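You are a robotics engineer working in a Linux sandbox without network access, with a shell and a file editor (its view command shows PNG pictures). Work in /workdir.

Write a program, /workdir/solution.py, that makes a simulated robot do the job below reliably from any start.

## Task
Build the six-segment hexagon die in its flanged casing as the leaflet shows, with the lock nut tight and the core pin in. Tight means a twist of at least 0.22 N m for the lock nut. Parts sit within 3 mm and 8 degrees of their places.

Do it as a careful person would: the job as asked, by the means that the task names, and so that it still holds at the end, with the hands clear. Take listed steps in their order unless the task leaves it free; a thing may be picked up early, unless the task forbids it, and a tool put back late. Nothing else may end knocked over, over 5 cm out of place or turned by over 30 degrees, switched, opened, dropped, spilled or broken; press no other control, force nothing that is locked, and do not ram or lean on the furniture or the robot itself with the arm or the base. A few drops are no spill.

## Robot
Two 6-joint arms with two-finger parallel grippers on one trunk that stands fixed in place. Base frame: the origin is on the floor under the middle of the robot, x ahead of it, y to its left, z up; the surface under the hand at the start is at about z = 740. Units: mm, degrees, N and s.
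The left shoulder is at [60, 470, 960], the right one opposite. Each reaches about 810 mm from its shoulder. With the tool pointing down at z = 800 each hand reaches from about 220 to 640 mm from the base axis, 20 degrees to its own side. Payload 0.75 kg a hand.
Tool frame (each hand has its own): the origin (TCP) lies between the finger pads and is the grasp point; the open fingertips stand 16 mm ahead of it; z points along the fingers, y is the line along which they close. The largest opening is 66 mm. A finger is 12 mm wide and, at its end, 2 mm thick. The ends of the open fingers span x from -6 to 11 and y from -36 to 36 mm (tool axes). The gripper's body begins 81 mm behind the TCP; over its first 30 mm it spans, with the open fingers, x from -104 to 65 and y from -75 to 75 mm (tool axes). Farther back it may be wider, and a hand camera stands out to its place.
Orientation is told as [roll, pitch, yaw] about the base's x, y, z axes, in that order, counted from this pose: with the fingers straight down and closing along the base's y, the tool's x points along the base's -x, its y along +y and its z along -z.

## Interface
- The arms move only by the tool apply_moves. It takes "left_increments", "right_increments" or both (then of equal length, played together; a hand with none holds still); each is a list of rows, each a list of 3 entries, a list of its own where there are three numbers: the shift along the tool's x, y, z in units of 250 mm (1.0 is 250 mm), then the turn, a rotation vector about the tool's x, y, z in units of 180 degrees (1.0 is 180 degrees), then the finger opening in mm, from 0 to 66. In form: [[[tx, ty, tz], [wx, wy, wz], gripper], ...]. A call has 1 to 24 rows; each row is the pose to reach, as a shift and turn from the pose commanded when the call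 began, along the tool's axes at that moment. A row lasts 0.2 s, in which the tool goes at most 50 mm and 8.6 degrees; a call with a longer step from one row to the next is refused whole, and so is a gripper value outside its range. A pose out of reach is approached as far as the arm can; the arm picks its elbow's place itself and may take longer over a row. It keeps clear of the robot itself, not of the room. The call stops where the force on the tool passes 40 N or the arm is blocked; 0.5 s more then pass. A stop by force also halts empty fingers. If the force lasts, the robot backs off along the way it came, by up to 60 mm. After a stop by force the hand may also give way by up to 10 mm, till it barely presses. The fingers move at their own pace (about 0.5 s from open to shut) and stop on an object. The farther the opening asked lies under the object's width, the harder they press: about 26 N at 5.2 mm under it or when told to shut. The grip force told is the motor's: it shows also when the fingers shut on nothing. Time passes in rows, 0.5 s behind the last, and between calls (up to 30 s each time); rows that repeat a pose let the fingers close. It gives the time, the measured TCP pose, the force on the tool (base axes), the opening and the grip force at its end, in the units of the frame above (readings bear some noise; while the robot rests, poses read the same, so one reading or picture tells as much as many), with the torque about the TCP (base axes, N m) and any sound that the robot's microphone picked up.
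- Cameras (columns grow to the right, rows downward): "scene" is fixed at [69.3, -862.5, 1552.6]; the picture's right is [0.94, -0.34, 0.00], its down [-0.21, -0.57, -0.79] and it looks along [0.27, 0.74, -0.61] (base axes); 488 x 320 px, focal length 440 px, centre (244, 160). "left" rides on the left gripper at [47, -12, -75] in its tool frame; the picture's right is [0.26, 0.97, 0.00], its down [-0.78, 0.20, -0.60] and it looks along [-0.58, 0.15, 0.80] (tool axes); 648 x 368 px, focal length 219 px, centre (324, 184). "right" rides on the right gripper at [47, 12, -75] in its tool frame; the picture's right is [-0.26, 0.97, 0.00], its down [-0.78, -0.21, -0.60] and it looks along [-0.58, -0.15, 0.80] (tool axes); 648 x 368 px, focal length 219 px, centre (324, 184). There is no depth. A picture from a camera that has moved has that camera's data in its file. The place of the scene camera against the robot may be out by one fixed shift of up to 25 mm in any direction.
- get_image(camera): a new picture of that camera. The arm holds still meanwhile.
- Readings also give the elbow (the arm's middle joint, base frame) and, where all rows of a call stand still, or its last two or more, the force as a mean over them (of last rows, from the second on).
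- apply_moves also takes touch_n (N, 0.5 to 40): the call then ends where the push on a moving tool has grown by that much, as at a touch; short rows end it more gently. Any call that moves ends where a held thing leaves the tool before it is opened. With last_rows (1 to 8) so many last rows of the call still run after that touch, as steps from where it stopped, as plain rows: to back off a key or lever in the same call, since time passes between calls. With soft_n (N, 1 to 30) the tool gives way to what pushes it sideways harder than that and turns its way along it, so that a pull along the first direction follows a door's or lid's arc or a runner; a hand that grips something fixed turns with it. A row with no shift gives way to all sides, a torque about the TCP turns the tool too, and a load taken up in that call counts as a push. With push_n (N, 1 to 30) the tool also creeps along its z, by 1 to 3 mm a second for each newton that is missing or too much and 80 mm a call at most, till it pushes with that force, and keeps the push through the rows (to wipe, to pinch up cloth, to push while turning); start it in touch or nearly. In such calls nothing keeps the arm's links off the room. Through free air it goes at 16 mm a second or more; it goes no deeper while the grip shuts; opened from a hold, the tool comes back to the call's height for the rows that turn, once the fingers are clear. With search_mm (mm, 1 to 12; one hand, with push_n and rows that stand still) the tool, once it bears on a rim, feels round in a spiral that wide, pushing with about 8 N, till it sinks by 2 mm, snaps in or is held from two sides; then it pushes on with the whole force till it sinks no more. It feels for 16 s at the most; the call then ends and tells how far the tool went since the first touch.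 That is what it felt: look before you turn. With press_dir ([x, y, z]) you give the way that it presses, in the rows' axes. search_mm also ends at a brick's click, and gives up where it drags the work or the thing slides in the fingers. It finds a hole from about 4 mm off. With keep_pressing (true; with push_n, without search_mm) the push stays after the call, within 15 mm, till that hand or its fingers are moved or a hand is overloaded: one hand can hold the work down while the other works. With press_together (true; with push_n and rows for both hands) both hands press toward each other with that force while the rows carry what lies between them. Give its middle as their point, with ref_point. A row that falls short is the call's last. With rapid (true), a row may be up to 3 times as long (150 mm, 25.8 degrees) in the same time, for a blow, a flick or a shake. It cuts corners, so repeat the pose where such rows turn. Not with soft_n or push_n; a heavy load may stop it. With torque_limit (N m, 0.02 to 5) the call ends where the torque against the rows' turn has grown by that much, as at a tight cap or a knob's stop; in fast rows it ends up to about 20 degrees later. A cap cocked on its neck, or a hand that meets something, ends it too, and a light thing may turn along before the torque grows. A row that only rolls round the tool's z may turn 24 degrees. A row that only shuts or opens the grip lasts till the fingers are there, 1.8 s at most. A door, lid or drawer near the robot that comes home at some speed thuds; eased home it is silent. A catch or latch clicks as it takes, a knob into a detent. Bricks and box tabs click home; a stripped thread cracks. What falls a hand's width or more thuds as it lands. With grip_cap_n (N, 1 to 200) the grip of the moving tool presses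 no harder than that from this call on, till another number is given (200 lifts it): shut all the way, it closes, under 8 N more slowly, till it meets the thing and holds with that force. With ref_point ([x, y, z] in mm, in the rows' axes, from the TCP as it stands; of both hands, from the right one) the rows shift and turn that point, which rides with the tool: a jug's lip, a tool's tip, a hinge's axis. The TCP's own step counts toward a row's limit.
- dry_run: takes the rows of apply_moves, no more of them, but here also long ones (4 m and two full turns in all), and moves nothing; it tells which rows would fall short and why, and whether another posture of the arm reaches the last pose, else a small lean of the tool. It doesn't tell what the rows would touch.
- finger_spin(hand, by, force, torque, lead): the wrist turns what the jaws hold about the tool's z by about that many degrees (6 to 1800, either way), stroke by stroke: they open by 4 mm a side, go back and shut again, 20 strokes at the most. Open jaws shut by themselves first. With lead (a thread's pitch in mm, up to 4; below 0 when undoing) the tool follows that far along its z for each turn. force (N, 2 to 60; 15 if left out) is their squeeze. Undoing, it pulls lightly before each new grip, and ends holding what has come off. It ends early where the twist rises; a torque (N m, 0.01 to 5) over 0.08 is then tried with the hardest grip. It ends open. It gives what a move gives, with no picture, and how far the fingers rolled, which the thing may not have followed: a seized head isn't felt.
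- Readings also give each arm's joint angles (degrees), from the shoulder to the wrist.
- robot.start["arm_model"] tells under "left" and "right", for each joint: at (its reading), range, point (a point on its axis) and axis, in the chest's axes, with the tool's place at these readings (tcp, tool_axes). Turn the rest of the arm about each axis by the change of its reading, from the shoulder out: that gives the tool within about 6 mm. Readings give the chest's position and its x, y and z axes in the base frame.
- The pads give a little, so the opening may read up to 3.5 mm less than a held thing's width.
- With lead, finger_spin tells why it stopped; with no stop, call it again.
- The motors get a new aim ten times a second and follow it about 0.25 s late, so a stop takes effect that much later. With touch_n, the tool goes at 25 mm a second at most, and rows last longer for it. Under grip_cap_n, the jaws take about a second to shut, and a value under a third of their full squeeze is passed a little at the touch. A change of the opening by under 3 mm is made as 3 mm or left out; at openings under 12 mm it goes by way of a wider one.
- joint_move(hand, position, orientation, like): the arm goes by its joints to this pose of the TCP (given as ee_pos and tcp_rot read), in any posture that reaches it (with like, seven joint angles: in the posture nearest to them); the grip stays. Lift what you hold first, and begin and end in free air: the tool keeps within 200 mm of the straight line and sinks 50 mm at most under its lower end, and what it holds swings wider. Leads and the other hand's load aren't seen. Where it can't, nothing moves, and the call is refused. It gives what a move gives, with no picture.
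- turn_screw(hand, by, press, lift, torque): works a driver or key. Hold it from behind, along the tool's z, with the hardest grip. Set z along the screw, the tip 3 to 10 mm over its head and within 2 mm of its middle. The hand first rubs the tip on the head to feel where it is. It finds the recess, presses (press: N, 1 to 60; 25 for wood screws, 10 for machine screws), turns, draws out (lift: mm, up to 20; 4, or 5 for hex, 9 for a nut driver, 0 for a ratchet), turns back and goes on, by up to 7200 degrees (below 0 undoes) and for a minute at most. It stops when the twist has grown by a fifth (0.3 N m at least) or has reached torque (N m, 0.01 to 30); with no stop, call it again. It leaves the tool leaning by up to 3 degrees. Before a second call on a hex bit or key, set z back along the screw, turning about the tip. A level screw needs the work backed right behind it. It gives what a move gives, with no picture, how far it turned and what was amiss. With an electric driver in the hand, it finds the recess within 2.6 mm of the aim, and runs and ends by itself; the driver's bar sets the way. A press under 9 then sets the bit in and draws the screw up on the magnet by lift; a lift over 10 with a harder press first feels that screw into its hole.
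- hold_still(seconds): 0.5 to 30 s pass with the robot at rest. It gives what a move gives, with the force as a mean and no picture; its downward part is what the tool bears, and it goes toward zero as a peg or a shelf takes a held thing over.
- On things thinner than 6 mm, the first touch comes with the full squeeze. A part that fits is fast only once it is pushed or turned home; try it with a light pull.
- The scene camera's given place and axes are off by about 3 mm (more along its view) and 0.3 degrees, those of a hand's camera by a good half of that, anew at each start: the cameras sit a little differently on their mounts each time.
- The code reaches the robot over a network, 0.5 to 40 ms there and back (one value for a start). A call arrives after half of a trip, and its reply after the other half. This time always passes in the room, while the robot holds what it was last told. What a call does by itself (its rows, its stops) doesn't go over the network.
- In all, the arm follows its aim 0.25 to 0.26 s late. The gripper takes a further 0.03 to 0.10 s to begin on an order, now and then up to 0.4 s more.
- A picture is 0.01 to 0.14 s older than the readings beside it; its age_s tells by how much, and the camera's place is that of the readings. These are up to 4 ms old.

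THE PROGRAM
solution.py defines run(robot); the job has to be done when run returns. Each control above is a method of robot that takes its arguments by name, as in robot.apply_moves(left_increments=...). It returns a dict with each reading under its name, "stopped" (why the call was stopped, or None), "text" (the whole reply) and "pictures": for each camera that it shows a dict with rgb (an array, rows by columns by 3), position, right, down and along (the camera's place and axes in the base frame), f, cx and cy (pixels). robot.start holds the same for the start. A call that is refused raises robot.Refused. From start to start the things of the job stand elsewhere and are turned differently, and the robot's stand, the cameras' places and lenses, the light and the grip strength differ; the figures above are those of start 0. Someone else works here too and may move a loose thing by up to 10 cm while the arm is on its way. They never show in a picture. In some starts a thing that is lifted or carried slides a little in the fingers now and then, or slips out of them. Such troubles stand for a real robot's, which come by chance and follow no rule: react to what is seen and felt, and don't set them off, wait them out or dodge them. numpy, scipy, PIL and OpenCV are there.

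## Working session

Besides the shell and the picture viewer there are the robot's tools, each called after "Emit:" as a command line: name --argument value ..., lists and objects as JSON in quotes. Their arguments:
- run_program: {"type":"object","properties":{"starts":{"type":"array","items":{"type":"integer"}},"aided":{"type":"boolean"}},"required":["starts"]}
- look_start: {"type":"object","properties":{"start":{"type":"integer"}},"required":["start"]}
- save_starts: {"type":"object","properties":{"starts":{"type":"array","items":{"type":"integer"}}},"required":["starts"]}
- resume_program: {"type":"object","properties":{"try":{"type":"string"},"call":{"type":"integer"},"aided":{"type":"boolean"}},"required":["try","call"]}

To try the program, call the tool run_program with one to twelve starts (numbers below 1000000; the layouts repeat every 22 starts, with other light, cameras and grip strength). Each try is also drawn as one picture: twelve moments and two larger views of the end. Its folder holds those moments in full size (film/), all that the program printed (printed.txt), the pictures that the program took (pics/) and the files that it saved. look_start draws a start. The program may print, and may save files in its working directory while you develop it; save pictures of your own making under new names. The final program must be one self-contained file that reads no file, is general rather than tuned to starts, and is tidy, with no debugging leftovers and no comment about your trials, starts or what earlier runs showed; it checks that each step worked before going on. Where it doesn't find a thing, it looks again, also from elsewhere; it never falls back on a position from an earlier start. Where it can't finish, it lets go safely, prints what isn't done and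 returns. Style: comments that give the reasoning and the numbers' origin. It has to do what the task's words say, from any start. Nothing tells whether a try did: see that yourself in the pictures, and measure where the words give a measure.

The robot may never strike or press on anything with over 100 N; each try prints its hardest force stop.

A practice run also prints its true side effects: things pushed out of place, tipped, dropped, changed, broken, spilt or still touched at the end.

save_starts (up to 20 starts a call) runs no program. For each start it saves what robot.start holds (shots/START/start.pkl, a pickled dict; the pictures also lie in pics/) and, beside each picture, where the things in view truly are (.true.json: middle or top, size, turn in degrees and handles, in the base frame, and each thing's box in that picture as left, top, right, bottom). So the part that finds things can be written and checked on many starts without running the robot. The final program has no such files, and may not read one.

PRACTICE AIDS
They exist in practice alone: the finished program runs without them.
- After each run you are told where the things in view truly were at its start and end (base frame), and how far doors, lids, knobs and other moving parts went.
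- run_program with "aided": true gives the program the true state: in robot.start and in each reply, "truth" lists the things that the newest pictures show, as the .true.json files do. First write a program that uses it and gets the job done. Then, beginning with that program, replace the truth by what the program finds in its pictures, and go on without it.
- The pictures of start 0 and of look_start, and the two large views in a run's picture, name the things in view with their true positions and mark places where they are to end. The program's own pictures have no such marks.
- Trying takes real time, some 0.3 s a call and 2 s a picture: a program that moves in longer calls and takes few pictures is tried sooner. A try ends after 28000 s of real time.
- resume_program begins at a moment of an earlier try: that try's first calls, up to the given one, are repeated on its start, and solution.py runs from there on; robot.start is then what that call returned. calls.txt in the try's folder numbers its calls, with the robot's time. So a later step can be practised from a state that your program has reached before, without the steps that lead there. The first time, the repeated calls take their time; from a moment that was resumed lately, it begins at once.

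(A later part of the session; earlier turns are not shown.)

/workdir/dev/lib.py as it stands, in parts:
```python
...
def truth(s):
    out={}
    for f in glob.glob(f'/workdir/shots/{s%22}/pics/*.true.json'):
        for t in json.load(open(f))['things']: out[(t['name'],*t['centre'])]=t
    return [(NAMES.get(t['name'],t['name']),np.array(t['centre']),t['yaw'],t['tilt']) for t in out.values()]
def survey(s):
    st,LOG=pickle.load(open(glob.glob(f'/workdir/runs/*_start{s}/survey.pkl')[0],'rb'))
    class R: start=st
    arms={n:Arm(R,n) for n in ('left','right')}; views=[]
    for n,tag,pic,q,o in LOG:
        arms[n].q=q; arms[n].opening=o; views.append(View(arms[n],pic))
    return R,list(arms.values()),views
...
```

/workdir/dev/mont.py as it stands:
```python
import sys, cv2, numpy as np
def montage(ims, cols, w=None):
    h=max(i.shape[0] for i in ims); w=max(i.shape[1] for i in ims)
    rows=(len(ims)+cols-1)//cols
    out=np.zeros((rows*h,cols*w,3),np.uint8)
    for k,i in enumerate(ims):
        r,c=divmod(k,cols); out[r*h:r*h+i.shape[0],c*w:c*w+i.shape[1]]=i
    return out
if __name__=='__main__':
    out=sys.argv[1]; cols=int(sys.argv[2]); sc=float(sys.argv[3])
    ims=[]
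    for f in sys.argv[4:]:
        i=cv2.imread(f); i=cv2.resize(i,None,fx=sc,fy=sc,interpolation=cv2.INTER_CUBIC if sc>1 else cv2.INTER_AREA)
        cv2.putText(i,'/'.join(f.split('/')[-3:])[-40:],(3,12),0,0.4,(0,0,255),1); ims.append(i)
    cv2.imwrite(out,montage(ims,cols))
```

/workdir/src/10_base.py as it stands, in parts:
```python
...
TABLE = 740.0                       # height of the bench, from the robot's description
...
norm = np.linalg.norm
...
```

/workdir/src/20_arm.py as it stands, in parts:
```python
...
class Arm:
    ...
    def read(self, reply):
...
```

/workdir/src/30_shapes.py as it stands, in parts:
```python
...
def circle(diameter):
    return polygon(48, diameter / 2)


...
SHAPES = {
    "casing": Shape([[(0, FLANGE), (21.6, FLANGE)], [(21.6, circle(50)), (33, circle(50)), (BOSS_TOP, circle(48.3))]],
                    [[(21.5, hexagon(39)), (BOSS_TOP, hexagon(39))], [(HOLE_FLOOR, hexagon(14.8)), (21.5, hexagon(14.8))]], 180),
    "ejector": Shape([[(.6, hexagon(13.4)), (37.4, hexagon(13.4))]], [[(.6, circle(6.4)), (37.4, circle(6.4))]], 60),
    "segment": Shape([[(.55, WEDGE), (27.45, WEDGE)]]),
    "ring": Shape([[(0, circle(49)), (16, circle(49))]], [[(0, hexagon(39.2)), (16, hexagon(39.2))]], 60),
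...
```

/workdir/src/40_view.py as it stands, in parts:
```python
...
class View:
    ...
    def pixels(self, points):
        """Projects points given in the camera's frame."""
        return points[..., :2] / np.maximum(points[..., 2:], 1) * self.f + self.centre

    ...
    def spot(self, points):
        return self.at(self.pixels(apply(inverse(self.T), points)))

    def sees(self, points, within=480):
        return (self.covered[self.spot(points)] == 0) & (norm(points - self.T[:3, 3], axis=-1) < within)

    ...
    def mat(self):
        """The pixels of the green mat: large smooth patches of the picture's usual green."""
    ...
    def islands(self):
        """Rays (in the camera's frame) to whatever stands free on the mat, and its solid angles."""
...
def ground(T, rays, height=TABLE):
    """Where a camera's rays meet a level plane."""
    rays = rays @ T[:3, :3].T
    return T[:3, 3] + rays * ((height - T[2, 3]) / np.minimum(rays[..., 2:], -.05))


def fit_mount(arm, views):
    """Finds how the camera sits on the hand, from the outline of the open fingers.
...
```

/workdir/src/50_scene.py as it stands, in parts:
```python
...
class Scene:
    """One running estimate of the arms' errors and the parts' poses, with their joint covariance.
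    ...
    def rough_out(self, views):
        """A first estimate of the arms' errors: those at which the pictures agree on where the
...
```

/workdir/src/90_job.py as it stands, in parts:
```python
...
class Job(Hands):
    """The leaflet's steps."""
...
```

```bash
cd /workdir && cat src/90_job.py
```

```text
# ---------------------------------------------------------------------------- the job

# Each part's place in the casing (height of its foot), in the leaflet's order.
SEATS = {"ejector": HOLE_FLOOR, "segment": POCKET_FLOOR, "ring": BOSS_TOP, "nut": 26.0, "pin": 8.0}
LANE = 53.0                         # the flange's radius and 7 mm
DIE_TOP = 50.0                      # of the seated segments and the ring
THREAD_START, PITCH = 32.0, 2.0     # the height of the nut's foot where the thread takes, and its pitch
TWIST, LEAST_TWIST = .29, .23       # N m: aimed at, and accepted; the task asks for 0.22
# How to put down a part that can't be stood up yet, and the cost of that. A segment comes nearer to
# standing on its inner face; let go on a sharp edge, it falls onto a flank.
LAID = {"ejector": [(LYING["ejector"][0], 6)], "pin": [(LYING["pin"][0], 6)],
        "segment": [(LYING["segment"][0], 6), (laid("segment", 10.6, 90), 14)]}


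class Job(Hands):
    """The leaflet's steps."""

    twist = 0.0                     # that the lock nut has been seen to bear

    @property
    def casing(self):
        return self.scene.of_kind("casing")[0]

    def loose(self, kind):
        return [thing for thing in self.scene.of_kind(kind) if thing.parent is None]

    def built(self, kind):
        return [thing for thing in self.scene.of_kind(kind) if isinstance(thing.parent, Thing)]

    def to_do(self):
        steps = [kind for kind in SEATS if len(self.built(kind)) < WANTED[kind]]
        if self.twist < LEAST_TWIST:
            steps.insert(len(steps) - ("pin" in steps), "tight nut")
        return steps

    def seats(self, kind):
        """The poses in the casing that the next part of this kind may take."""
        if kind != "segment":
            return [pose(SEATS[kind] * UP, about(2, yaw)) for yaw in range(0, 360, SHAPES[kind].period or 20)]
        seats = [pose(SEATS[kind] * UP, about(2, yaw)) @ pose([SEGMENT_SEAT, 0, 0]) for yaw in range(0, 360, 60)]
        taken = [any(norm((t.local - seat)[:2, 3]) < 6 for t in self.built(kind)) for seat in seats]
        # Next to one that is in, so that only the last goes between two others.
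        return [seat for k, seat in enumerate(seats) if not taken[k] and (
            not any(taken) or taken[k - 1] or taken[(k + 1) % 6])]

    def best_plan(self, things, places, to_build):
        """The cheapest (thing, arm, grip, place), or None. Either end of a lying part may become
        its top, and any side of the standing pin its front."""
        plans = []
        for thing in things:
            T = thing.local
            if thing.kind == "pin":
                alike = [T @ pose(R=about(2, yaw)) for yaw in range(10, 180, 10) if not lies(T)]
            else:
                alike = [T @ pose(thing.shape.height * UP, about(0, 180))] * lies(T)
            for thing.local in [T] + alike:
                plan = self.plan(thing, places, to_build)
                plans += [(plan[0], thing, thing.local, plan[1:])] if plan else []
            thing.local = T
        if plans:
            _, thing, T, plan = min(plans, key=lambda plan: plan[0])
            if T is not thing.local:
                self.scene.put(thing, T)
            return (thing, *plan)

    # -- making ready

    def stations(self, thing, lane=None):
        """For each arm, places to put a part, and their costs. It should stand well inside the mat, with
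        room round it, where a hand that reaches the casing can take it upright, and off the casing's `lane`."""
        spots, gaps = self.free_spots(thing, thing.shape.radius + 14)
        takers = [arm for arm in self.arms if self.strain(arm, self.casing.middle(), 70) < LIMIT + 8] or self.arms
        strain = np.min([self.strain(arm, spots) for arm in takers], axis=0)
        way = norm((spots - thing.middle())[:, :2], axis=1)
        cost = np.maximum(strain - COMFORT + 10, 0) / 12 + 8 * (strain > LIMIT) + np.maximum(25 - gaps, 0) / 15
        cost += np.maximum(70 - on_mat(self.mat, spots), 0) / 30 + way / 300 + 100 * (way < 25) * (thing.parent is None)
        if lane is not None:
            cost += 100 * (off_line(spots, *lane) < LANE + thing.shape.radius + 12)
        rests = [(np.eye(4), 0)] * (thing.kind != "pin")
        if lies(thing.pose()) or thing.parent or thing.kind == "pin":
            rests += LAID.get(thing.kind, [])
        places = {}
        for arm in self.arms:
            poses, costs, own = [], [], self.strain(arm, spots)
            for rest, extra in rests:
                # A part that is laid down needs room for a leaning gripper, and reach from all sides.
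                total = cost + extra + np.maximum(own - COMFORT, 0) / 40
                total += lies(rest) * (np.maximum(own - 470, 0) / 40 + np.maximum(60 - gaps, 0) / 20)
                best = []
                for i in np.argsort(total):
                    if total[i] < 100 and len(best) < 10 and all(norm(spots[i] - spots[k]) > 20 for k in best):
                        best.append(i)
                        poses += [raised(standing(*spots[i, :2], yaw) @ rest, 3 * lies(rest)) for yaw in range(0, 360, 20)]
                        costs += [total[i]] * 18
            places[arm] = np.reshape(poses, (-1, 4, 4)), np.array(costs)
        return places

    def shift(self, things, lane=None):
        """Takes the first of these parts that can be taken to a better place or posture. If none can,
        a neighbour makes room."""
        near = [t for t in self.scene.things if t.kind in SEATS and t.parent is None and t not in things]
        near = sorted((norm(t.middle() - things[0].middle()), k, t) for k, t in enumerate(near))
        for thing in things + [t for distance, _, t in near if distance < 110]:
            plan = self.best_plan([thing], self.stations(thing, lane), False)
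            if plan:
                _, arm, grip, place = plan
                self.pick(arm, thing, grip)
                return self.set_down(arm, place)
        raise Trouble("no way to take hold of the " + things[0].kind)

    def place_casing(self):
        """Step 1: the casing has to stand where an upright hand reaches it. It is too heavy to lift,
        so it is slid there, once the parts in its way have been moved."""
        casing, here = self.casing, self.casing.local[:3, 3]
        spots = grid(here[:2] - 160, here[:2] + 160, 10).reshape(-1, 3) + TABLE * UP
        strain = np.min([self.strain(arm, spots, 70) for arm in self.arms], axis=0)
        others = [t for t in self.scene.things if t.parent is None and t is not casing]
        in_way = np.array([off_line(apply(t.local, t.shape.hull[::max(len(t.shape.hull) // 24, 1)])[:, None], here, spots).min(0)
                           < LANE for t in others]).reshape(len(others), len(spots))
        cost = np.array([100 if t.kind in ("block", "pin") else 2 for t in others]) @ in_way
        cost = cost + norm(spots - here, axis=1) / 60 + np.maximum(strain - COMFORT + 10, 0) / 8
        goal = spots[(cost + 100 * ((strain > LIMIT - 12) | (on_mat(self.mat, spots) < 50))).argmin()]
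        blockers = [t for t, way in zip(others, in_way[:, (spots == goal).all(1)]) if way[0] and t.kind in SEATS]
        if blockers:
            return self.shift(blockers, (here, goal))
        place = pose(goal - here) @ casing.local
        plan = self.plan(casing, dict.fromkeys(self.arms, (place[None], np.zeros(1))), False)
        if plan is None:
            raise Trouble("no way to take hold of the casing")
        _, arm, grip, _ = plan
        self.grasp(arm, casing, grip)
        T = arm.true_pose()
        local = inverse(T) @ casing.local
        try:
            arm.move(pose(goal - casing.local[:3, 3] + 2 * UP) @ T, 30, free=False)
            arm.move(arm.true_pose(), 20, free=False)
        finally:
            self.scene.put(casing, resting("casing", arm.true_pose() @ local))
            arm.fingers(66)
        arm.move(self.over(arm, self.stand_off(arm.true_pose()), TABLE), 60, free=False)
        self.behold(arm, casing)

    # -- building

    def tool_for(self, arm, seat, height, outward=0.0):
        """The tool's pose that holds the part over its seat, with its foot at this height in the casing."""
        T = self.casing.pose() @ seat @ pose([outward, 0, height - seat[2, 3]]) @ inverse(arm.held.local)
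        if arm.held.shape.period == 0:      # a round part's own turn is of no account
            axis = self.casing.pose() @ pose(height * UP)
            T = axis @ pose(R=about(2, wrap(arm.yaw - heading(T[:3, 1])))) @ inverse(axis) @ T
        return T

    def sight(self, arm):
        """One picture gives both the part in the fingers and the casing, so the arm's errors drop out."""
        view, casing = self.look(arm), self.casing
        if arm.held:
            self.fit_held(view)
        _, T = refine([view], casing.shape, casing.local, 9, 16)
        if norm(apply(T, casing.shape.hull) - apply(casing.local, casing.shape.hull), axis=1).max() > 4:
            self.scene.put(casing, T)
        self.scene.loosen(casing, [.5, .5, 0, 0, 0, .7])
        for thing in self.scene.things:
            if thing.parent is casing:
                self.scene.put(thing, thing.seat, casing, SEATED + [0, 0, 1.5 * (thing.kind == "nut"), 0, 0, 0])
        self.scene.adjust([view], [t for t in self.scene.things if norm(t.middle() - casing.middle()) < 130])
        if max(self.scene.support([view], t) for t in [casing] + self.built("nut")) < THERE:
            self.forget(casing)
            raise Trouble("the casing is not where it was")
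        return view

    def sink(self, arm, T, sway=0.0):
        """Lowers the part to T. Where it lands on a rim, it is rubbed round lightly till it drops in."""
        arm.move(T, 15, free=False)
        for radius in (1.0, 1.8, 2.6):
            self.check_hold(arm)
            short = -arm.miss(T)[2]
            if short < 2:
                return True
            light = raised(T, max(short - 4, 0))
            turns = np.arange(1, 15) * 2 * np.pi / 12
            path = [pose(radius * np.array([np.cos(a), np.sin(a), 0])) @ light @ pose(R=about(2, sway * np.sin(2.5 * a)))
                    for a in turns] + [light, T]
            joints = [arm.joints_for(P) for P in path]
            arm.follow([q for q in joints if q is not None], free=False)
        return -arm.miss(T)[2] < 2

    def insert(self, arm, seat, clear, rim, floor, outward=0.0, sway=0.0):
        """Leads the part in from the height `clear` over the `rim`, till it is home or the fingertips
        are down at `floor`."""
        arm.yaw = heading((self.casing.pose() @ seat @ inverse(arm.held.local))[:3, 1])
        self.travel(arm, self.tool_for(arm, seat, clear + 10, outward))
        for _ in range(4):
            self.sight(arm)
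            arm.move(self.tool_for(arm, seat, clear + 4, outward), 30)
            self.sight(arm)
            tip = apply(inverse(arm.held.local), FEELER[:2])[:, 2].min()
            end = max(seat[2, 3] + 1, floor - tip)
            if outward:
                arm.settle(self.tool_for(arm, seat, clear + 4, outward), 1.5)
                arm.move(self.tool_for(arm, seat, rim + 3, outward), 30, free=False)
                arm.move(self.tool_for(arm, seat, rim + 3, -.5), 15, free=False)
            else:
                arm.settle(self.tool_for(arm, seat, rim + 3), .7, 4)
            if self.sink(arm, self.tool_for(arm, seat, max(end, rim - 6)), sway) and (
                    end >= rim - 6 or self.sink(arm, self.tool_for(arm, seat, end), sway)):
                return
            arm.move(self.tool_for(arm, seat, rim + 3), 20, free=False)
            arm.move(self.tool_for(arm, seat, clear + 8, outward), 30, free=False)
        raise Trouble("the %s does not go in" % arm.held.kind)

    def let_go(self, arm, seat, play):
        arm.held.seat = seat
        self.release(arm, seat, self.casing, play)
        arm.move(raised(arm.true_pose(), 22), 40, free=False)

    def press(self, arm, thing):
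        """Presses a segment home with the shut fingers, and so feels whether its top is where it belongs."""
        def tool(height):
            R = arm.true_pose()[:3, :3]
            tip = FEELER[:2].mean(0)
            lowest = (R @ (FEELER[:2] - tip).T)[2].min()
            return pose(apply(self.casing.pose() @ thing.seat, [1, 0, height - POCKET_FLOOR - lowest]) - R @ tip, R)

        arm.fingers(0)
        arm.move(tool(DIE_TOP + 5), 40, free=False)
        arm.settle(tool(DIE_TOP + 5), 2, 2)
        for depth in (5, 14):
            arm.move(tool(DIE_TOP - depth), 20, free=False)
            proud = -arm.miss(tool(DIE_TOP))[2]
            if proud < 1.8:
                break
        arm.move(tool(DIE_TOP + 18), 40, free=False)
        return proud

    def check_seat(self, arm, thing):
        arm.fingers(max(arm.grip, 45))
        view = self.sight(arm)
        if self.scene.support([view], thing) < THERE:
            self.forget(thing)
            raise Trouble("the %s is not in its seat" % thing.kind)

    def build(self, kind):
        """Builds in a part of this kind, or else brings one to where that can be done from."""
        seats = np.array([self.casing.pose() @ seat for seat in self.seats(kind)])
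        things = sorted(self.loose(kind), key=lambda t: (not lies(t.local), norm(t.middle() - self.casing.middle())))
        plan = self.best_plan(things, dict.fromkeys(self.arms, (seats, np.zeros(len(seats)))), True)
        if plan is None:
            return self.shift(things)
        thing, arm, grip, place = plan
        seat = inverse(self.casing.pose()) @ place
        self.pick(arm, thing, grip)
        if kind == "ejector":
            self.insert(arm, seat, BOSS_TOP - 8, POCKET_FLOOR, BOSS_TOP + 1.5, sway=3)
            self.let_go(arm, seat, 8)
        elif kind == "segment":
            self.insert(arm, seat, DIE_TOP, BOSS_TOP, DIE_TOP + .3, outward=7, sway=2)
            self.let_go(arm, seat, 5)
            if abs(self.press(arm, thing)) > 2.5:
                self.forget(thing)
                raise Trouble("the segment is not in its seat")
        elif kind == "ring":
            self.insert(arm, seat, DIE_TOP, DIE_TOP, BOSS_TOP + 1.5, sway=3)
            self.let_go(arm, seat, 12)
        elif kind == "nut":
            seat = pose((THREAD_START - SEATS[kind]) * UP) @ seat
            self.insert(arm, seat, DIE_TOP, DIE_TOP, 0)
            self.let_go(arm, seat, 12)
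        else:
            self.insert(arm, seat, 56, 46, 56)
            self.let_go(arm, seat, 12)
        self.check_seat(arm, thing)

    # -- the lock nut

    def grip_nut(self, arm, nut, roll):
        """Takes the nut on the wrist's axis, with the wrist at this angle."""
        def tool():
            T = self.casing.pose() @ pose((nut.seat[2, 3] + HOLDS["nut"][3] + PAD[2]) * UP, DOWN)
            return T @ pose(R=about(2, roll - arm.readings(T)[0][5]))

        if norm(arm.miss(tool())[:3]) > 6:
            self.travel(arm, raised(tool(), 24))
            self.sight(arm)
            arm.settle(raised(tool(), 24), 1.5)
        arm.move(tool(), 60, free=False)
        arm.settle(tool(), .8, 4)
        arm.fingers(0)
        if abs(arm.opening + 1 - HOLDS["nut"][1]) > 3:
            raise Trouble("the fingers did not get round the nut")

    def leave_nut(self, arm, nut, turned):
        """Lets go without turning back, and sees how far down the nut is."""
        arm.fingers(66)
        arm.resync()
        nut.seat = pose(max(nut.seat[2, 3] - PITCH * turned / 360, SEATS["nut"]) * UP)
        self.scene.loosen(self.casing, [2, 2, 0, 0, 0, 4])
        self.sight(arm)
        nut.seat = pose(nut.local[2, 3] * UP)

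    def screw(self):
        """Runs the nut down stroke by stroke till the torque rises, then tightens it."""
        nut, idle = self.built("nut")[0], []
        arm = min(self.arms, key=lambda arm: self.strain(arm, nut.middle(), 70) - 30 * (arm in self.busy))
        arm.fingers(66)
        for _ in range(9):              # it takes five
            self.grip_nut(arm, nut, -114)
            torque = arm.roll(228, 12, push_n=6, torque_limit=.15)
            self.leave_nut(arm, nut, arm.q[5] + 114)
            if torque is None or torque > .25:
                break
            idle.append(torque)
        if nut.seat[2, 3] > SEATS["nut"] + 1.2:
            self.grip_nut(arm, nut, 114)
            arm.roll(-228, 12, push_n=4)
            self.leave_nut(arm, nut, -228)
            raise Trouble("the nut does not go down")
        self.tighten(arm, nut, np.median(idle) if idle else .1)

    def tighten(self, arm, nut, idle):
        """Only the table's friction holds the casing: 0.19 N m, and 0.011 more for each newton of push.
        But the push also eats into the pads' hold, so it is raised step by step till the twist suffices.
        No stop on torque is used here, since the wrist swings back after one and loosens the nut."""
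        twists, held_at = [0, 0], np.inf
        for push in (6, 7, 8, 9, 9, 10, 10, 11, 12):
            if abs(arm.true_pose()[2, 3] - held_at) > 4:    # the pads have slid down the nut
                self.leave_nut(arm, nut, 0)
                self.grip_nut(arm, nut, -60)
                held_at = arm.true_pose()[2, 3]
            torque = arm.roll(8 if twists[-1] > .15 else 16, 2, push_n=push)
            twists.append((torque or 0) - idle)
            self.twist = max(self.twist, np.mean(twists[-2:]))      # one reading is only good to 0.03
            if self.twist > TWIST:
                break
        self.leave_nut(arm, nut, 0)
        if self.twist < LEAST_TWIST:
            raise Trouble("the nut is not tight")

    # -- the whole

    def free_hand(self, arm):
        """After a trouble, a part that is still held is put on the table; one that is gone is noted."""
        thing = arm.held
        if arm.opening < arm.width - 3:
            self.forget(thing)
            arm.held = None
            return
        arm.move(self.over(arm, arm.true_pose(), self.tops(thing.middle(), thing.middle(), 30)), 40, free=False)
        self.fit_held(self.look(arm))
        places, costs = self.stations(thing)[arm]
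        costs = costs + self.ease(arm, places @ inverse(thing.local))
        for k in np.argsort(costs)[:np.isfinite(costs).sum()]:
            if self.clearance(places[k] @ inverse(thing.local), min(round(arm.width) + 18, 66), thing) > 8:
                return self.set_down(arm, places[k])
        raise Trouble("no place to put the %s down" % thing.kind)

    def step(self):
        """Does what comes next. Each step starts from what is known then, so any may be tried again."""
        step = self.to_do()[0]
        holders = [arm for arm in self.arms if arm.held]
        for arm in self.arms:
            if arm.grip == 0 and not arm.held:
                arm.fingers(min(arm.opening + 16, 66))
                arm.resync()
        if self.lost:
            self.seek(*self.lost.pop())
        elif holders:
            self.free_hand(holders[0])
        elif "casing" in self.missing():
            self.seek("casing")
        elif step == "tight nut":
            self.screw()
        elif not self.loose(step):
            self.seek(step)
        elif step != "pin" and min(self.strain(arm, self.casing.middle(), 70) for arm in self.arms) > LIMIT + 8 * bool(self.built("ejector")):
            self.place_casing()
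        else:
            self.build(step)

    def run(self):
        self.get_bearings()
        in_a_row = 0
        for _ in range(90):             # a job without troubles takes 11 to 22 steps
            if not self.to_do() or in_a_row > 4:
                break
            try:
                self.step()
                in_a_row = 0
            except Trouble as trouble:
                in_a_row += 1
                print("Trouble:", trouble)
        for arm in list(self.busy):
            self.park(arm)
        print("Not done: " + ", ".join(self.to_do()) if self.to_do() else
              "The die is built; the nut bore %.2f N m." % self.twist)


def run(robot):
    Job(robot).run()
```

```bash
cd /workdir && cat dev/lib.py dev/build.sh dev/hooks.py dev/ed.py dev/lg.sh dev/ov.py; ls dev runs
```

```text
import sys,pickle,json,glob,time; sys.path.insert(0,'/workdir/dev')
for _f in sorted(glob.glob('/workdir/src/*.py')): exec(compile(open(_f).read(),_f,'exec'))
from mont import montage
np.set_printoptions(precision=2,suppress=True,linewidth=220,floatmode='fixed',sign=' ')
NAMES={'flanged casing':'casing','hex ejector':'ejector','carbide segment':'segment','clamp ring':'ring','lock nut':'nut','core pin':'pin','pin block':'block'}
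def truth(s):
    out={}
    for f in glob.glob(f'/workdir/shots/{s%22}/pics/*.true.json'):
        for t in json.load(open(f))['things']: out[(t['name'],*t['centre'])]=t
    return [(NAMES.get(t['name'],t['name']),np.array(t['centre']),t['yaw'],t['tilt']) for t in out.values()]
def survey(s):
    st,LOG=pickle.load(open(glob.glob(f'/workdir/runs/*_start{s}/survey.pkl')[0],'rb'))
    class R: start=st
    arms={n:Arm(R,n) for n in ('left','right')}; views=[]
    for n,tag,pic,q,o in LOG:
        arms[n].q=q; arms[n].opening=o; views.append(View(arms[n],pic))
    return R,list(arms.values()),views
def ortho(v,im=None,box=(150,800,-550,600),sc=1.5,z=740):
    X,Y=np.meshgrid(np.arange(box[1],box[0],-sc),np.arange(box[3],box[2],-sc),indexing='ij'); P=np.stack([X,Y,X*0+z],-1)
    return (v.rgb[:,:,::-1] if im is None else im)[v.spot(P)],v.sees(P)
import types
def loadview(f):
    d=pickle.load(open(f,'rb')); v=View.__new__(View); v.f=d['f']; v.centre=d['c']; v.T=d['T']; v.tool=d['tool']; v.opening=d['opening']; v.arm=types.SimpleNamespace(mount=d['mount']); v.take(d['rgb']); v.cover(); v.things=d['things']; return v
#!/bin/bash
# build.sh [checkpoint] [extra file]
cd /workdir; cat src/*.py dev/hooks.py > solution.py
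[ -n "$1" ] && [ "$1" != - ] && echo "RESUME='$1'" >> solution.py
[ -n "$2" ] && cat $2 >> solution.py
python3 -m py_compile solution.py


# ======================= dev hooks
import pickle, os, time, traceback, functools
np.set_printoptions(precision=1, suppress=True, linewidth=200, floatmode='fixed')
class Dev: calls = 0; n = 0; depth = 0; out = None; job = None; t0 = time.time()
def log(*a):
    a = [x if isinstance(x, str) else str(x) for x in a]
    print('%4d %4.0fs' % (Dev.calls, Dev.clock), ' ' * Dev.depth, *a, file=Dev.out, flush=True)
Dev.clock = 0; Dev.truth = None
class Spy:
    def __init__(s, r): s.r = r; s.start = r.start; s.Refused = r.Refused
    def __getattr__(s, k):
        f = getattr(s.r, k)
        def g(**kw):
            Dev.calls += 1
            rep = f(**kw)
            Dev.clock = rep.get('clock', Dev.clock); Dev.truth = rep.get('truth')
            if rep.get('stopped') and 'left the tool' in rep['stopped']: log('SLIP at', *[(a.true_pose()[:3, 3], a.held.kind) for a in Dev.job.arms if a.held], rep['left_ee_pos'], rep['right_ee_pos'])
            if rep.get('stopped') or k in ('finger_spin',) or any(w in rep['text'] for w in ('thud', 'click', 'crack', 'short by', 'sound')): log('!!', k, ' | '.join(l for l in rep['text'].split('\n') if not l.startswith(('left_', 'right_', 'chest', 'clock')))[:500])
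            return rep
        return g
def brief(x):
    if isinstance(x, Arm): return x.name
    if isinstance(x, Thing): return '%s@%s' % (x.kind, x.middle())
    if isinstance(x, Grip): return 'grip(lean %d w %.0f)' % (np.degrees(np.arccos(np.clip(-x.tool[2, 2], -1, 1))) + .5, x.width)
    if isinstance(x, np.ndarray) and x.shape == (4, 4): return '%s y%.0f' % (x[:3, 3], heading(x[:3, 0]))
    if isinstance(x, (tuple, list)): return '(' + ','.join(brief(y) for y in x[:3]) + ')'
    if isinstance(x, View): return 'v%d' % x.no
    if callable(x) or isinstance(x, dict): return ""
    if isinstance(x, float): return '%.2f' % x
    return str(x)
def traced(cls, name, after=None):
    f = getattr(cls, name)
    @functools.wraps(f)
    def g(self, *a, **k):
        log('>', name, *[brief(x) for x in a]); Dev.depth += 1
        try: r = f(self, *a, **k)
        except Trouble as e: log('TROUBLE', e); raise
        finally: Dev.depth -= 1
        if r is not None or after: log('<', name, brief(r), after(self, *a) if after else '')
        return r
    setattr(cls, name, g)
_look = Bench.look
def look(self, arm):
    v = _look(self, arm); Dev.n += 1; v.no = Dev.n; return v
Bench.look = look
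_adjust = Scene.adjust
def adjust(self, views, things, *a):
    before = [(t.local.copy()) for t in things]; tool = [v.tool.copy() for v in views]
    _adjust(self, views, things, *a)
    if len(views) > 3 and len(things) < 3: return
    msg = ' '.join('%s %.2f d%.1f' % (t.kind[:3] + ('*' if isinstance(t.parent, Arm) else ''), self.support(views, t), norm(apply(t.local, t.shape.hull) - apply(b, t.shape.hull), axis=1).max()) for t, b in zip(things, before) if self.support(views, t) > 0 or t.parent)
    log('adj v%d' % views[-1].no, 'tool', pose_step(inverse(tool[-1]) @ views[-1].tool), msg)
    if len(views) <= 3:
        for v in views:
            if v.arm.held: log('   held', pose_step(pose(-PAD) @ v.arm.held.local @ pose(R=np.diag([1, -1, -1]))), 'open %.1f' % v.opening)
            if getattr(Dev, 'truth', None) and (v.arm.held or any(isinstance(t.parent, Thing) for t in things)):
                tr = Dev.truth['things'] if isinstance(Dev.truth, dict) else Dev.truth
                c = [t for t in tr if t['name'] == 'flanged casing']
                if c:
                    off = self.of_kind('casing')[0].middle() - c[0]['centre']; msg = ''
                    for t in things:
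                        if t.parent is not None and t.kind != 'casing':
                            k = [u for u in tr if u['name'].endswith(t.kind)]
                            if k: u = min(k, key=lambda u: norm(u['centre'] + off - t.middle(v))); msg += ' %s z%d t%d%s' % (t.kind[:3], u['centre'][2], u['tilt'], (t.middle(v) - off - u['centre']))
                    log('   truth', msg)
            pickle.dump(dict(rgb=v.rgb, f=v.f, c=v.centre, T=v.T, tool=v.tool, opening=v.opening, mount=v.arm.mount, things=[(t.kind, t.pose(v), type(t.parent).__name__) for t in self.things]), open('v%03d.pkl' % v.no, 'wb'))
Scene.adjust = adjust
_move = Arm.move
def move(self, T, speed=200., free=True):
    d = norm(self.miss(T)[:3]); _move(self, T, speed, free)
    if speed < 100: log('mv %.0f%s miss' % (d, '' if free else ' c'), self.miss(T), 'F', np.array(self.reply[self.name + '_wrist_force']))
Arm.move = move
_fingers = Arm.fingers
def fingers(self, o):
    _fingers(self, o); log('fingers %.0f -> %.1f' % (o, self.opening), self.reply[self.name + '_grasp_force'])
Arm.fingers = fingers
for n in 'survey inspect seek confirm forget find_casing'.split(): traced(Bench, n)
for n in 'pick set_down'.split(): traced(Hands, n)
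for n in 'place_casing shift build insert let_go screw press tighten grip_nut free_hand'.split(): traced(Job, n)
traced(Job, 'sink', lambda s, arm, T, *a: arm.miss(T))
_survey = Bench.survey
def survey(self, shift=0):
    views = _survey(self, shift)
    if self.mat is None:
        pickle.dump((self.robot.start, [(v.arm.name, '', dict(rgb=v.rgb, f=v.f, cx=v.centre[0] + .5, cy=v.centre[1] + .5), v.q, v.opening) for v in views]), open('survey.pkl', 'wb'))
    return views
Bench.survey = survey
def tr(name):
    t = Dev.truth['things'] if isinstance(Dev.truth, dict) else Dev.truth
    return [(*map(int, u['centre']), int(u['yaw']), u['tilt']) for u in t or [] if u['name'].endswith(name)]
def checkpoint(job):
    for a in job.arms: a.robot = None; a.reply = {k: v for k, v in a.reply.items() if k != 'pictures'}
    r = job.robot; job.robot = None; sh = [t.shape for t in job.scene.things]
    state = dict(arms=[{k: v for k, v in a.__dict__.items() if k != 'held'} for a in job.arms], cov=job.scene.cov, busy=[a.name for a in job.busy], n=Dev.n, calls=Dev.calls,
                 things=[(t.kind, t.local, t.index, t.parent is not None, t.seat) for t in job.scene.things], rest={k: v for k, v in job.__dict__.items() if k not in ('arms', 'scene', 'busy', 'robot', 'get_bearings')})
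    pickle.dump(state, open('cp%d.pkl' % Dev.calls, 'wb')); log('CHECKPOINT', Dev.calls, 'slack', *['%.2f' % x for a in job.arms for x in a.slack])
    job.robot = r
    for a in job.arms: a.robot = r
def restore(robot, path):
    st = pickle.load(open(os.path.join('/workdir', path), 'rb')); job = Job.__new__(Job); job.__dict__.update(st['rest']); job.robot = robot; job.arms = []
    for d in st['arms']:
        a = Arm.__new__(Arm); a.__dict__.update(d); a.robot = robot; a.held = None; job.arms.append(a)
    job.scene = Scene(job.arms); job.scene.cov = st['cov']; job.busy = {a for a in job.arms if a.name in st['busy']}
    job.__dict__.setdefault('lost', [])
    for k, l, i, p, *seat in st['things']:
        t = Thing(k, l, p); t.index = i; job.scene.things.append(t)
        if p and not seat:
            R = about(2, round(heading(l[:3, 0]) / 60) * 60); seat = [pose(SEATS[k] * UP + R[:, 0] * SEGMENT_SEAT * (k == 'segment'), R)]
        t.seat = seat[0] if seat else None
    for t in job.scene.things: t.parent = job.casing if t.parent else None
    Dev.n = st['n']; Dev.calls = st['calls']
    return job
_build = Job.build
_step = Job.step
def step(self):
    if not any(a.held for a in self.arms): checkpoint(self)
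    if not getattr(Dev, 'listed', 0): Dev.listed = 1; log('things', *[brief(t) for t in self.scene.things])
    return _step(self)
Job.step = step
_roll = Arm.roll
def roll(self, by, rate, **k):
    r = _roll(self, by, rate, **k); log('roll', by, k, '->', r, 'F', np.array(self.reply[self.name + '_wrist_force']), 'z %.1f q %.0f' % (self.true_pose()[2, 3] - TABLE, self.q[5])); return r
Arm.roll = roll
_leave = Job.leave_nut
def leave(self, arm, nut, turned):
    _leave(self, arm, nut, turned); log('nut at %.1f' % nut.seat[2, 3], *([tr('lock nut'), tr('casing')] if Dev.truth else []))
Job.leave_nut = leave
def run(robot):
    Dev.out = open('log.txt', 'w'); robot = Spy(robot)
    try:
        if RESUME and robot.start['clock'] > 1: job = restore(robot, min(RESUME.split(','), key=lambda p: abs(max(a['reply']['clock'] for a in pickle.load(open('/workdir/' + p, 'rb'))['arms']) - robot.start['clock']))); job.get_bearings = lambda: None
        else: job = Job(robot)
        Dev.job = job
        (EXTRA or Job.run)(job)
    except Exception as e:
        log(traceback.format_exc()); print('EXC', repr(e))
    print('calls', Dev.calls, 'real %.0f' % (time.time() - Dev.t0))
RESUME = None; EXTRA = None
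def sub(f,a,b):
    f='/workdir/'+f; s=open(f).read(); assert s.count(a)==1,(f,a,s.count(a)); open(f,'w').write(s.replace(a,b))
def between(f,a,b,new):
    f='/workdir/'+f; s=open(f).read(); i=s.index(a); j=s.index(b,i) if b else len(s); open(f,'w').write(s[:i]+new+s[j:])
#!/bin/bash
# lg.sh RUN [from call] [to call] [grep -v pattern]: compact log
f=$(ls -d /workdir/runs/$1*|head -1)/log.txt
awk -v a=${2:-0} -v b=${3:-99999} '($1+0>=a && $1+0<=b) || $1!~/^[0-9]+$/' $f | grep -v -E -e "${4:-confirm|fingers|mv [0-9]* miss|CHECKP}" -e '^ *[~^]+ *$' | sed -e 's/  */ /g' -e 's/\[ /[/g' -e 's/^ \([0-9]*\) [0-9]*s/\1/' | cut -c1-${W:-160}
# ov.py RUN zoom half v1 v2 ... : overlays of fitted edges, centred on the things near the tool
exec(open('/workdir/dev/lib.py').read())
run=glob.glob('/workdir/runs/%s*'%sys.argv[1])[0]; z=float(sys.argv[2]); ims=[]
box=[int(x) for x in sys.argv[3].split(',')]; plain=False
for n in sys.argv[4:]:
    plain=n.endswith('p'); n=int(n.rstrip('p'))
    d=pickle.load(open('%s/v%03d.pkl'%(run,n),'rb')); im=d['rgb'][box[1]:box[3],box[0]:box[2],::-1]
    im=(255*(im/255.)**.7).astype(np.uint8); im=cv2.resize(im,None,fx=z,fy=z,interpolation=cv2.INTER_CUBIC)
    for k,T,par in d['things']*(not plain):
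        C=inverse(d['T'])@T; p,_=SHAPES[k].edges(inverse(C)[:3,3]); p=apply(C,p)
        for k2,T2,_ in d['things']:
            if T2 is not T and norm(T2[:3,3]-T[:3,3])<100 and len(p): B=inverse(T2)@d['T']; p=p[~SHAPES[k2].hides(apply(B,p),B[:3,3])]
        p=p[p[:,2]>20]; px=((p[:,:2]/p[:,2:]*d['f']+d['c'])-box[:2]+.5)*z-.5
        for u in px:
            if abs(u).max()<5000: cv2.circle(im,(int(round(u[0])),int(round(u[1]))),1 if z>3 else 0,{'Arm':(0,0,255),'Thing':(255,0,255)}.get(par,(255,80,0)),-1)
    cv2.putText(im,str(n),(3,14),0,.5,(0,255,255),1); ims.append(im)
cv2.imwrite('/workdir/v/a.png',montage(ims,max(1,min(len(ims),1500//ims[0].shape[1]))))
dev:
an1.py
an10.py
an11.py
an12.py
an13.py
an2.py
an3.py
an4.py
an5.py
an6.py
an7.py
an8.py
an9.py
base0.py
base1.py
blob0.py
build.sh
cal1.pkl
crop.py
dims.py
ed.py
exp1.py
exp2.py
hooks.py
kin.py
layouts.py
lg.sh
lib.py
mont.py
ov.py
plot.py
vis0.py
x1.py
x2.py
x3.py

runs:
002_start1
004_start0
005_start0
006_start14
006_start36
007_start0
007_start1
007_start10
007_start2
007_start3
007_start4
007_start5
007_start6
007_start7
007_start8
007_start9
008_start1
008_start6
009_start1
010_start1
011_start0
012_start0
012_start2
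012_start4
013_start6
014_start0
014_start11
014_start18
014_start21
015_start18
016_start0
017_start18
018_start18
019_start12
019_start13
019_start15
019_start16
019_start17
019_start19
019_start3
019_start6
```

View /workdir/start0/pics/000_scene.png

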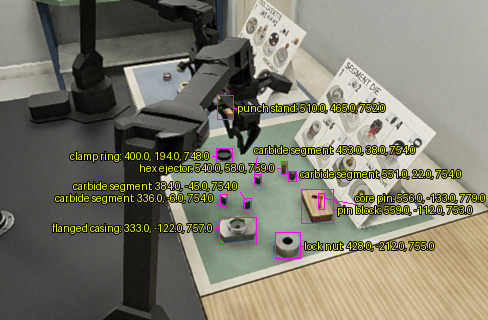

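```bash
cd /workdir && cat > dev/an14.py <<'EOF'
# rough_out diagnostics: islands vs truth
exec(open('/workdir/dev/lib.py').read())
def prep(s):
    R,arms,views=survey(s); job=Job(R); job.arms=arms; job.scene=Scene(arms); tr=[t for t in truth(s) if t[0] in SHAPES]
    for arm in arms: fit_mount(arm,[v for v in views if v.arm is arm])
    return job,views,tr
def show(job,views,tr,name):
    ims=[]
    for v in views:
        im=(255*(v.rgb[:,:,::-1]/255.)**.7).astype(np.uint8).copy()
        m=v.mat(); im[m]=(im[m]*.6+np.array([0,60,0])).astype(np.uint8)
        rays,_=v.islands()
        for p in v.pixels(rays*100): cv2.circle(im,tuple(int(x) for x in p),6,(0,0,255),2)
        for k,c,_,_ in tr:
            if v.sees(c,900): r,cc=v.spot(c); cv2.circle(im,(int(cc),int(r)),3,(255,0,0),-1)
        ims.append(cv2.resize(im,None,fx=.6,fy=.6,interpolation=cv2.INTER_AREA))
    cv2.imwrite(name,montage(ims,4))
if __name__=='__main__':
    s=int(sys.argv[1]); job,views,tr=prep(s); t=time.time(); job.scene.rough_out(views); print(time.time()-t)
    for a in job.arms: print(a.errors[:9])
    show(job,views,tr,'v/a.png')
EOF
OMP_NUM_THREADS=1 python3 dev/an14.py 15
```

```text
1.035973072052002
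[-0.00 -0.67 -0.22 -3.70  0.89  1.33  0.00  0.00  1.17]
[-0.00 -0.84  0.02  3.31  1.63 -2.27  0.00  0.00  1.83]
```

View /workdir/v/a.png

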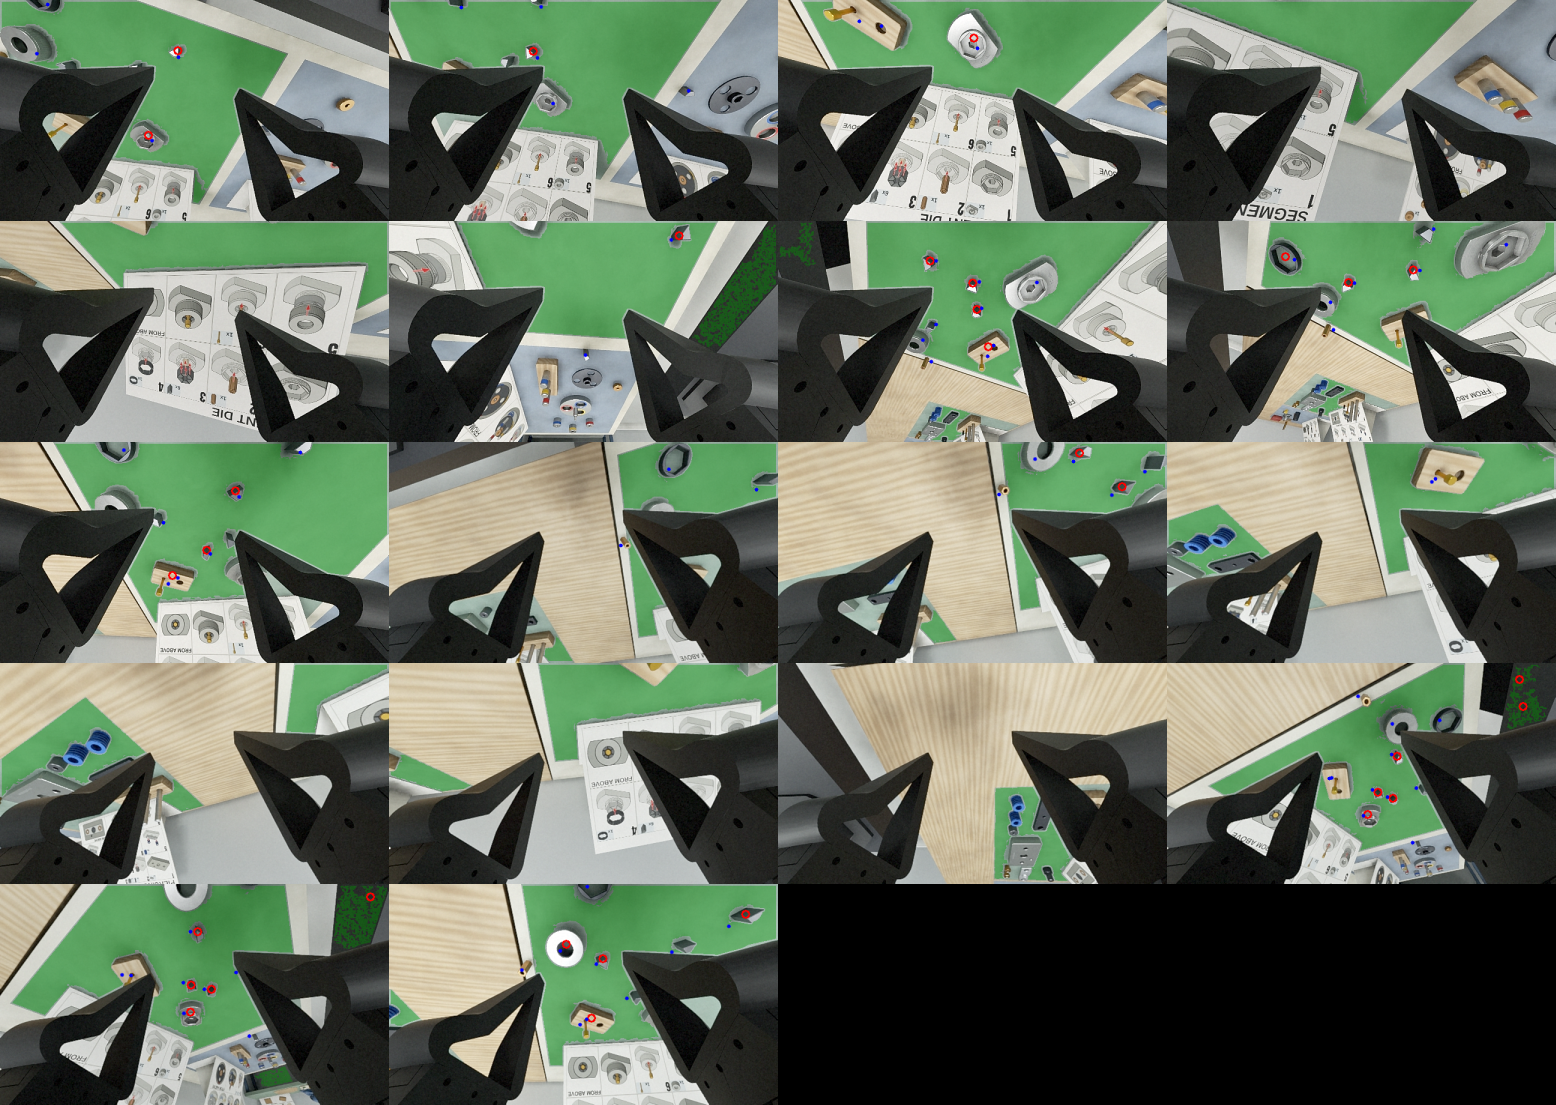

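```bash
cd /workdir && cat > /tmp/a.py <<'EOF'
import sys; sys.argv=['x']; __name__='x'
exec(open('/workdir/dev/an14.py').read())
for s in (15,17):
    job,views,tr=prep(s)
    print([(k[:3],c[:2].round().tolist()) for k,c,_,_ in tr])
    for n,v in enumerate(views):
        rays,area=v.islands(); p=ground(v.T,rays,TABLE+14); d=norm(p-v.T[:3,3],axis=1)
        print(n,v.arm.name[0],' '.join('(%d,%d s%d)'%(a[0],a[1],b*np.sqrt(c)) for a,b,c in zip(p,d,area) if b<450))
EOF
OMP_NUM_THREADS=1 python3 /tmp/a.py | cut -c1-400
```

```text
[('cas', [521.0, 161.0]), ('eje', [396.0, -159.0]), ('seg', [454.0, 67.0]), ('seg', [424.0, 115.0]), ('seg', [374.0, -20.0]), ('seg', [406.0, 456.0]), ('seg', [287.0, 189.0]), ('seg', [338.0, 116.0]), ('rin', [262.0, -52.0]), ('pin', [525.0, -38.0]), ('nut', [354.0, -88.0]), ('blo', [533.0, -19.0])]
0 l (292,203 s22) (525,168 s75)
1 l (426,129 s25)
2 l (521,168 s75)
3 l 
4 l 
5 l (297,203 s24)
6 l (348,130 s22) (430,126 s25) (461,81 s24) (535,-3 s81)
7 l (275,-30 s43) (460,75 s22) (382,-8 s22)
8 l (344,118 s22) (463,70 s24) (543,-22 s83)
9 r 
10 r (386,-33 s21) (462,53 s24)
11 r 
12 r 
13 r 
14 r 
15 r (174,-82 s4) (159,-32 s5) (388,-29 s23) (465,58 s24) (435,97 s24) (528,137 s64)
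16 r (139,88 s5) (383,-22 s24) (462,69 s24) (430,109 s26) (525,153 s64)
17 r (292,184 s23) (359,-80 s60) (380,-15 s23) (550,-12 s85)
[('cas', [571.0, 202.0]), ('eje', [617.0, -125.0]), ('seg', [420.0, 258.0]), ('seg', [355.0, -75.0]), ('seg', [460.0, 96.0]), ('seg', [525.0, -112.0]), ('seg', [355.0, 24.0]), ('seg', [446.0, 325.0]), ('rin', [366.0, 90.0]), ('pin', [450.0, -104.0]), ('nut', [528.0, 51.0]), ('blo', [438.0, -87.0])]
0 l (344,17 s24) (404,254 s24) (426,316 s25)
1 l (448,91 s25) (409,254 s22) (430,312 s24) (546,197 s70)
2 l (614,-136 s27) (550,196 s73)
3 l 
4 l 
5 l (414,252 s19) (436,313 s24)
6 l (554,201 s71) (449,94 s24) (518,50 s61) (519,-126 s27)
7 l (347,25 s21) (448,96 s22) (515,-113 s26) (613,-129 s25)
8 l (351,91 s46) (344,25 s23) (406,251 s25) (443,97 s25) (505,54 s55) (511,-108 s25) (605,-120 s26)
9 r 
10 r 
11 r 
12 r 
13 r 
14 r 
15 r 
16 r 
17 r 
```

```bash
cd /workdir && OMP_NUM_THREADS=1 python3 dev/an14.py 17 && python3 -c "
import cv2
a=cv2.imread('v/a.png'); cv2.imwrite('v/a.png',a[440:])"
```

```text
1.1529581546783447
[ 0.01  0.49 -1.19  2.73  0.60 -1.46  0.00  0.00  0.76]
[ 0.00  0.00  0.00  0.00  0.00  0.00  0.00  0.00  0.00]
```

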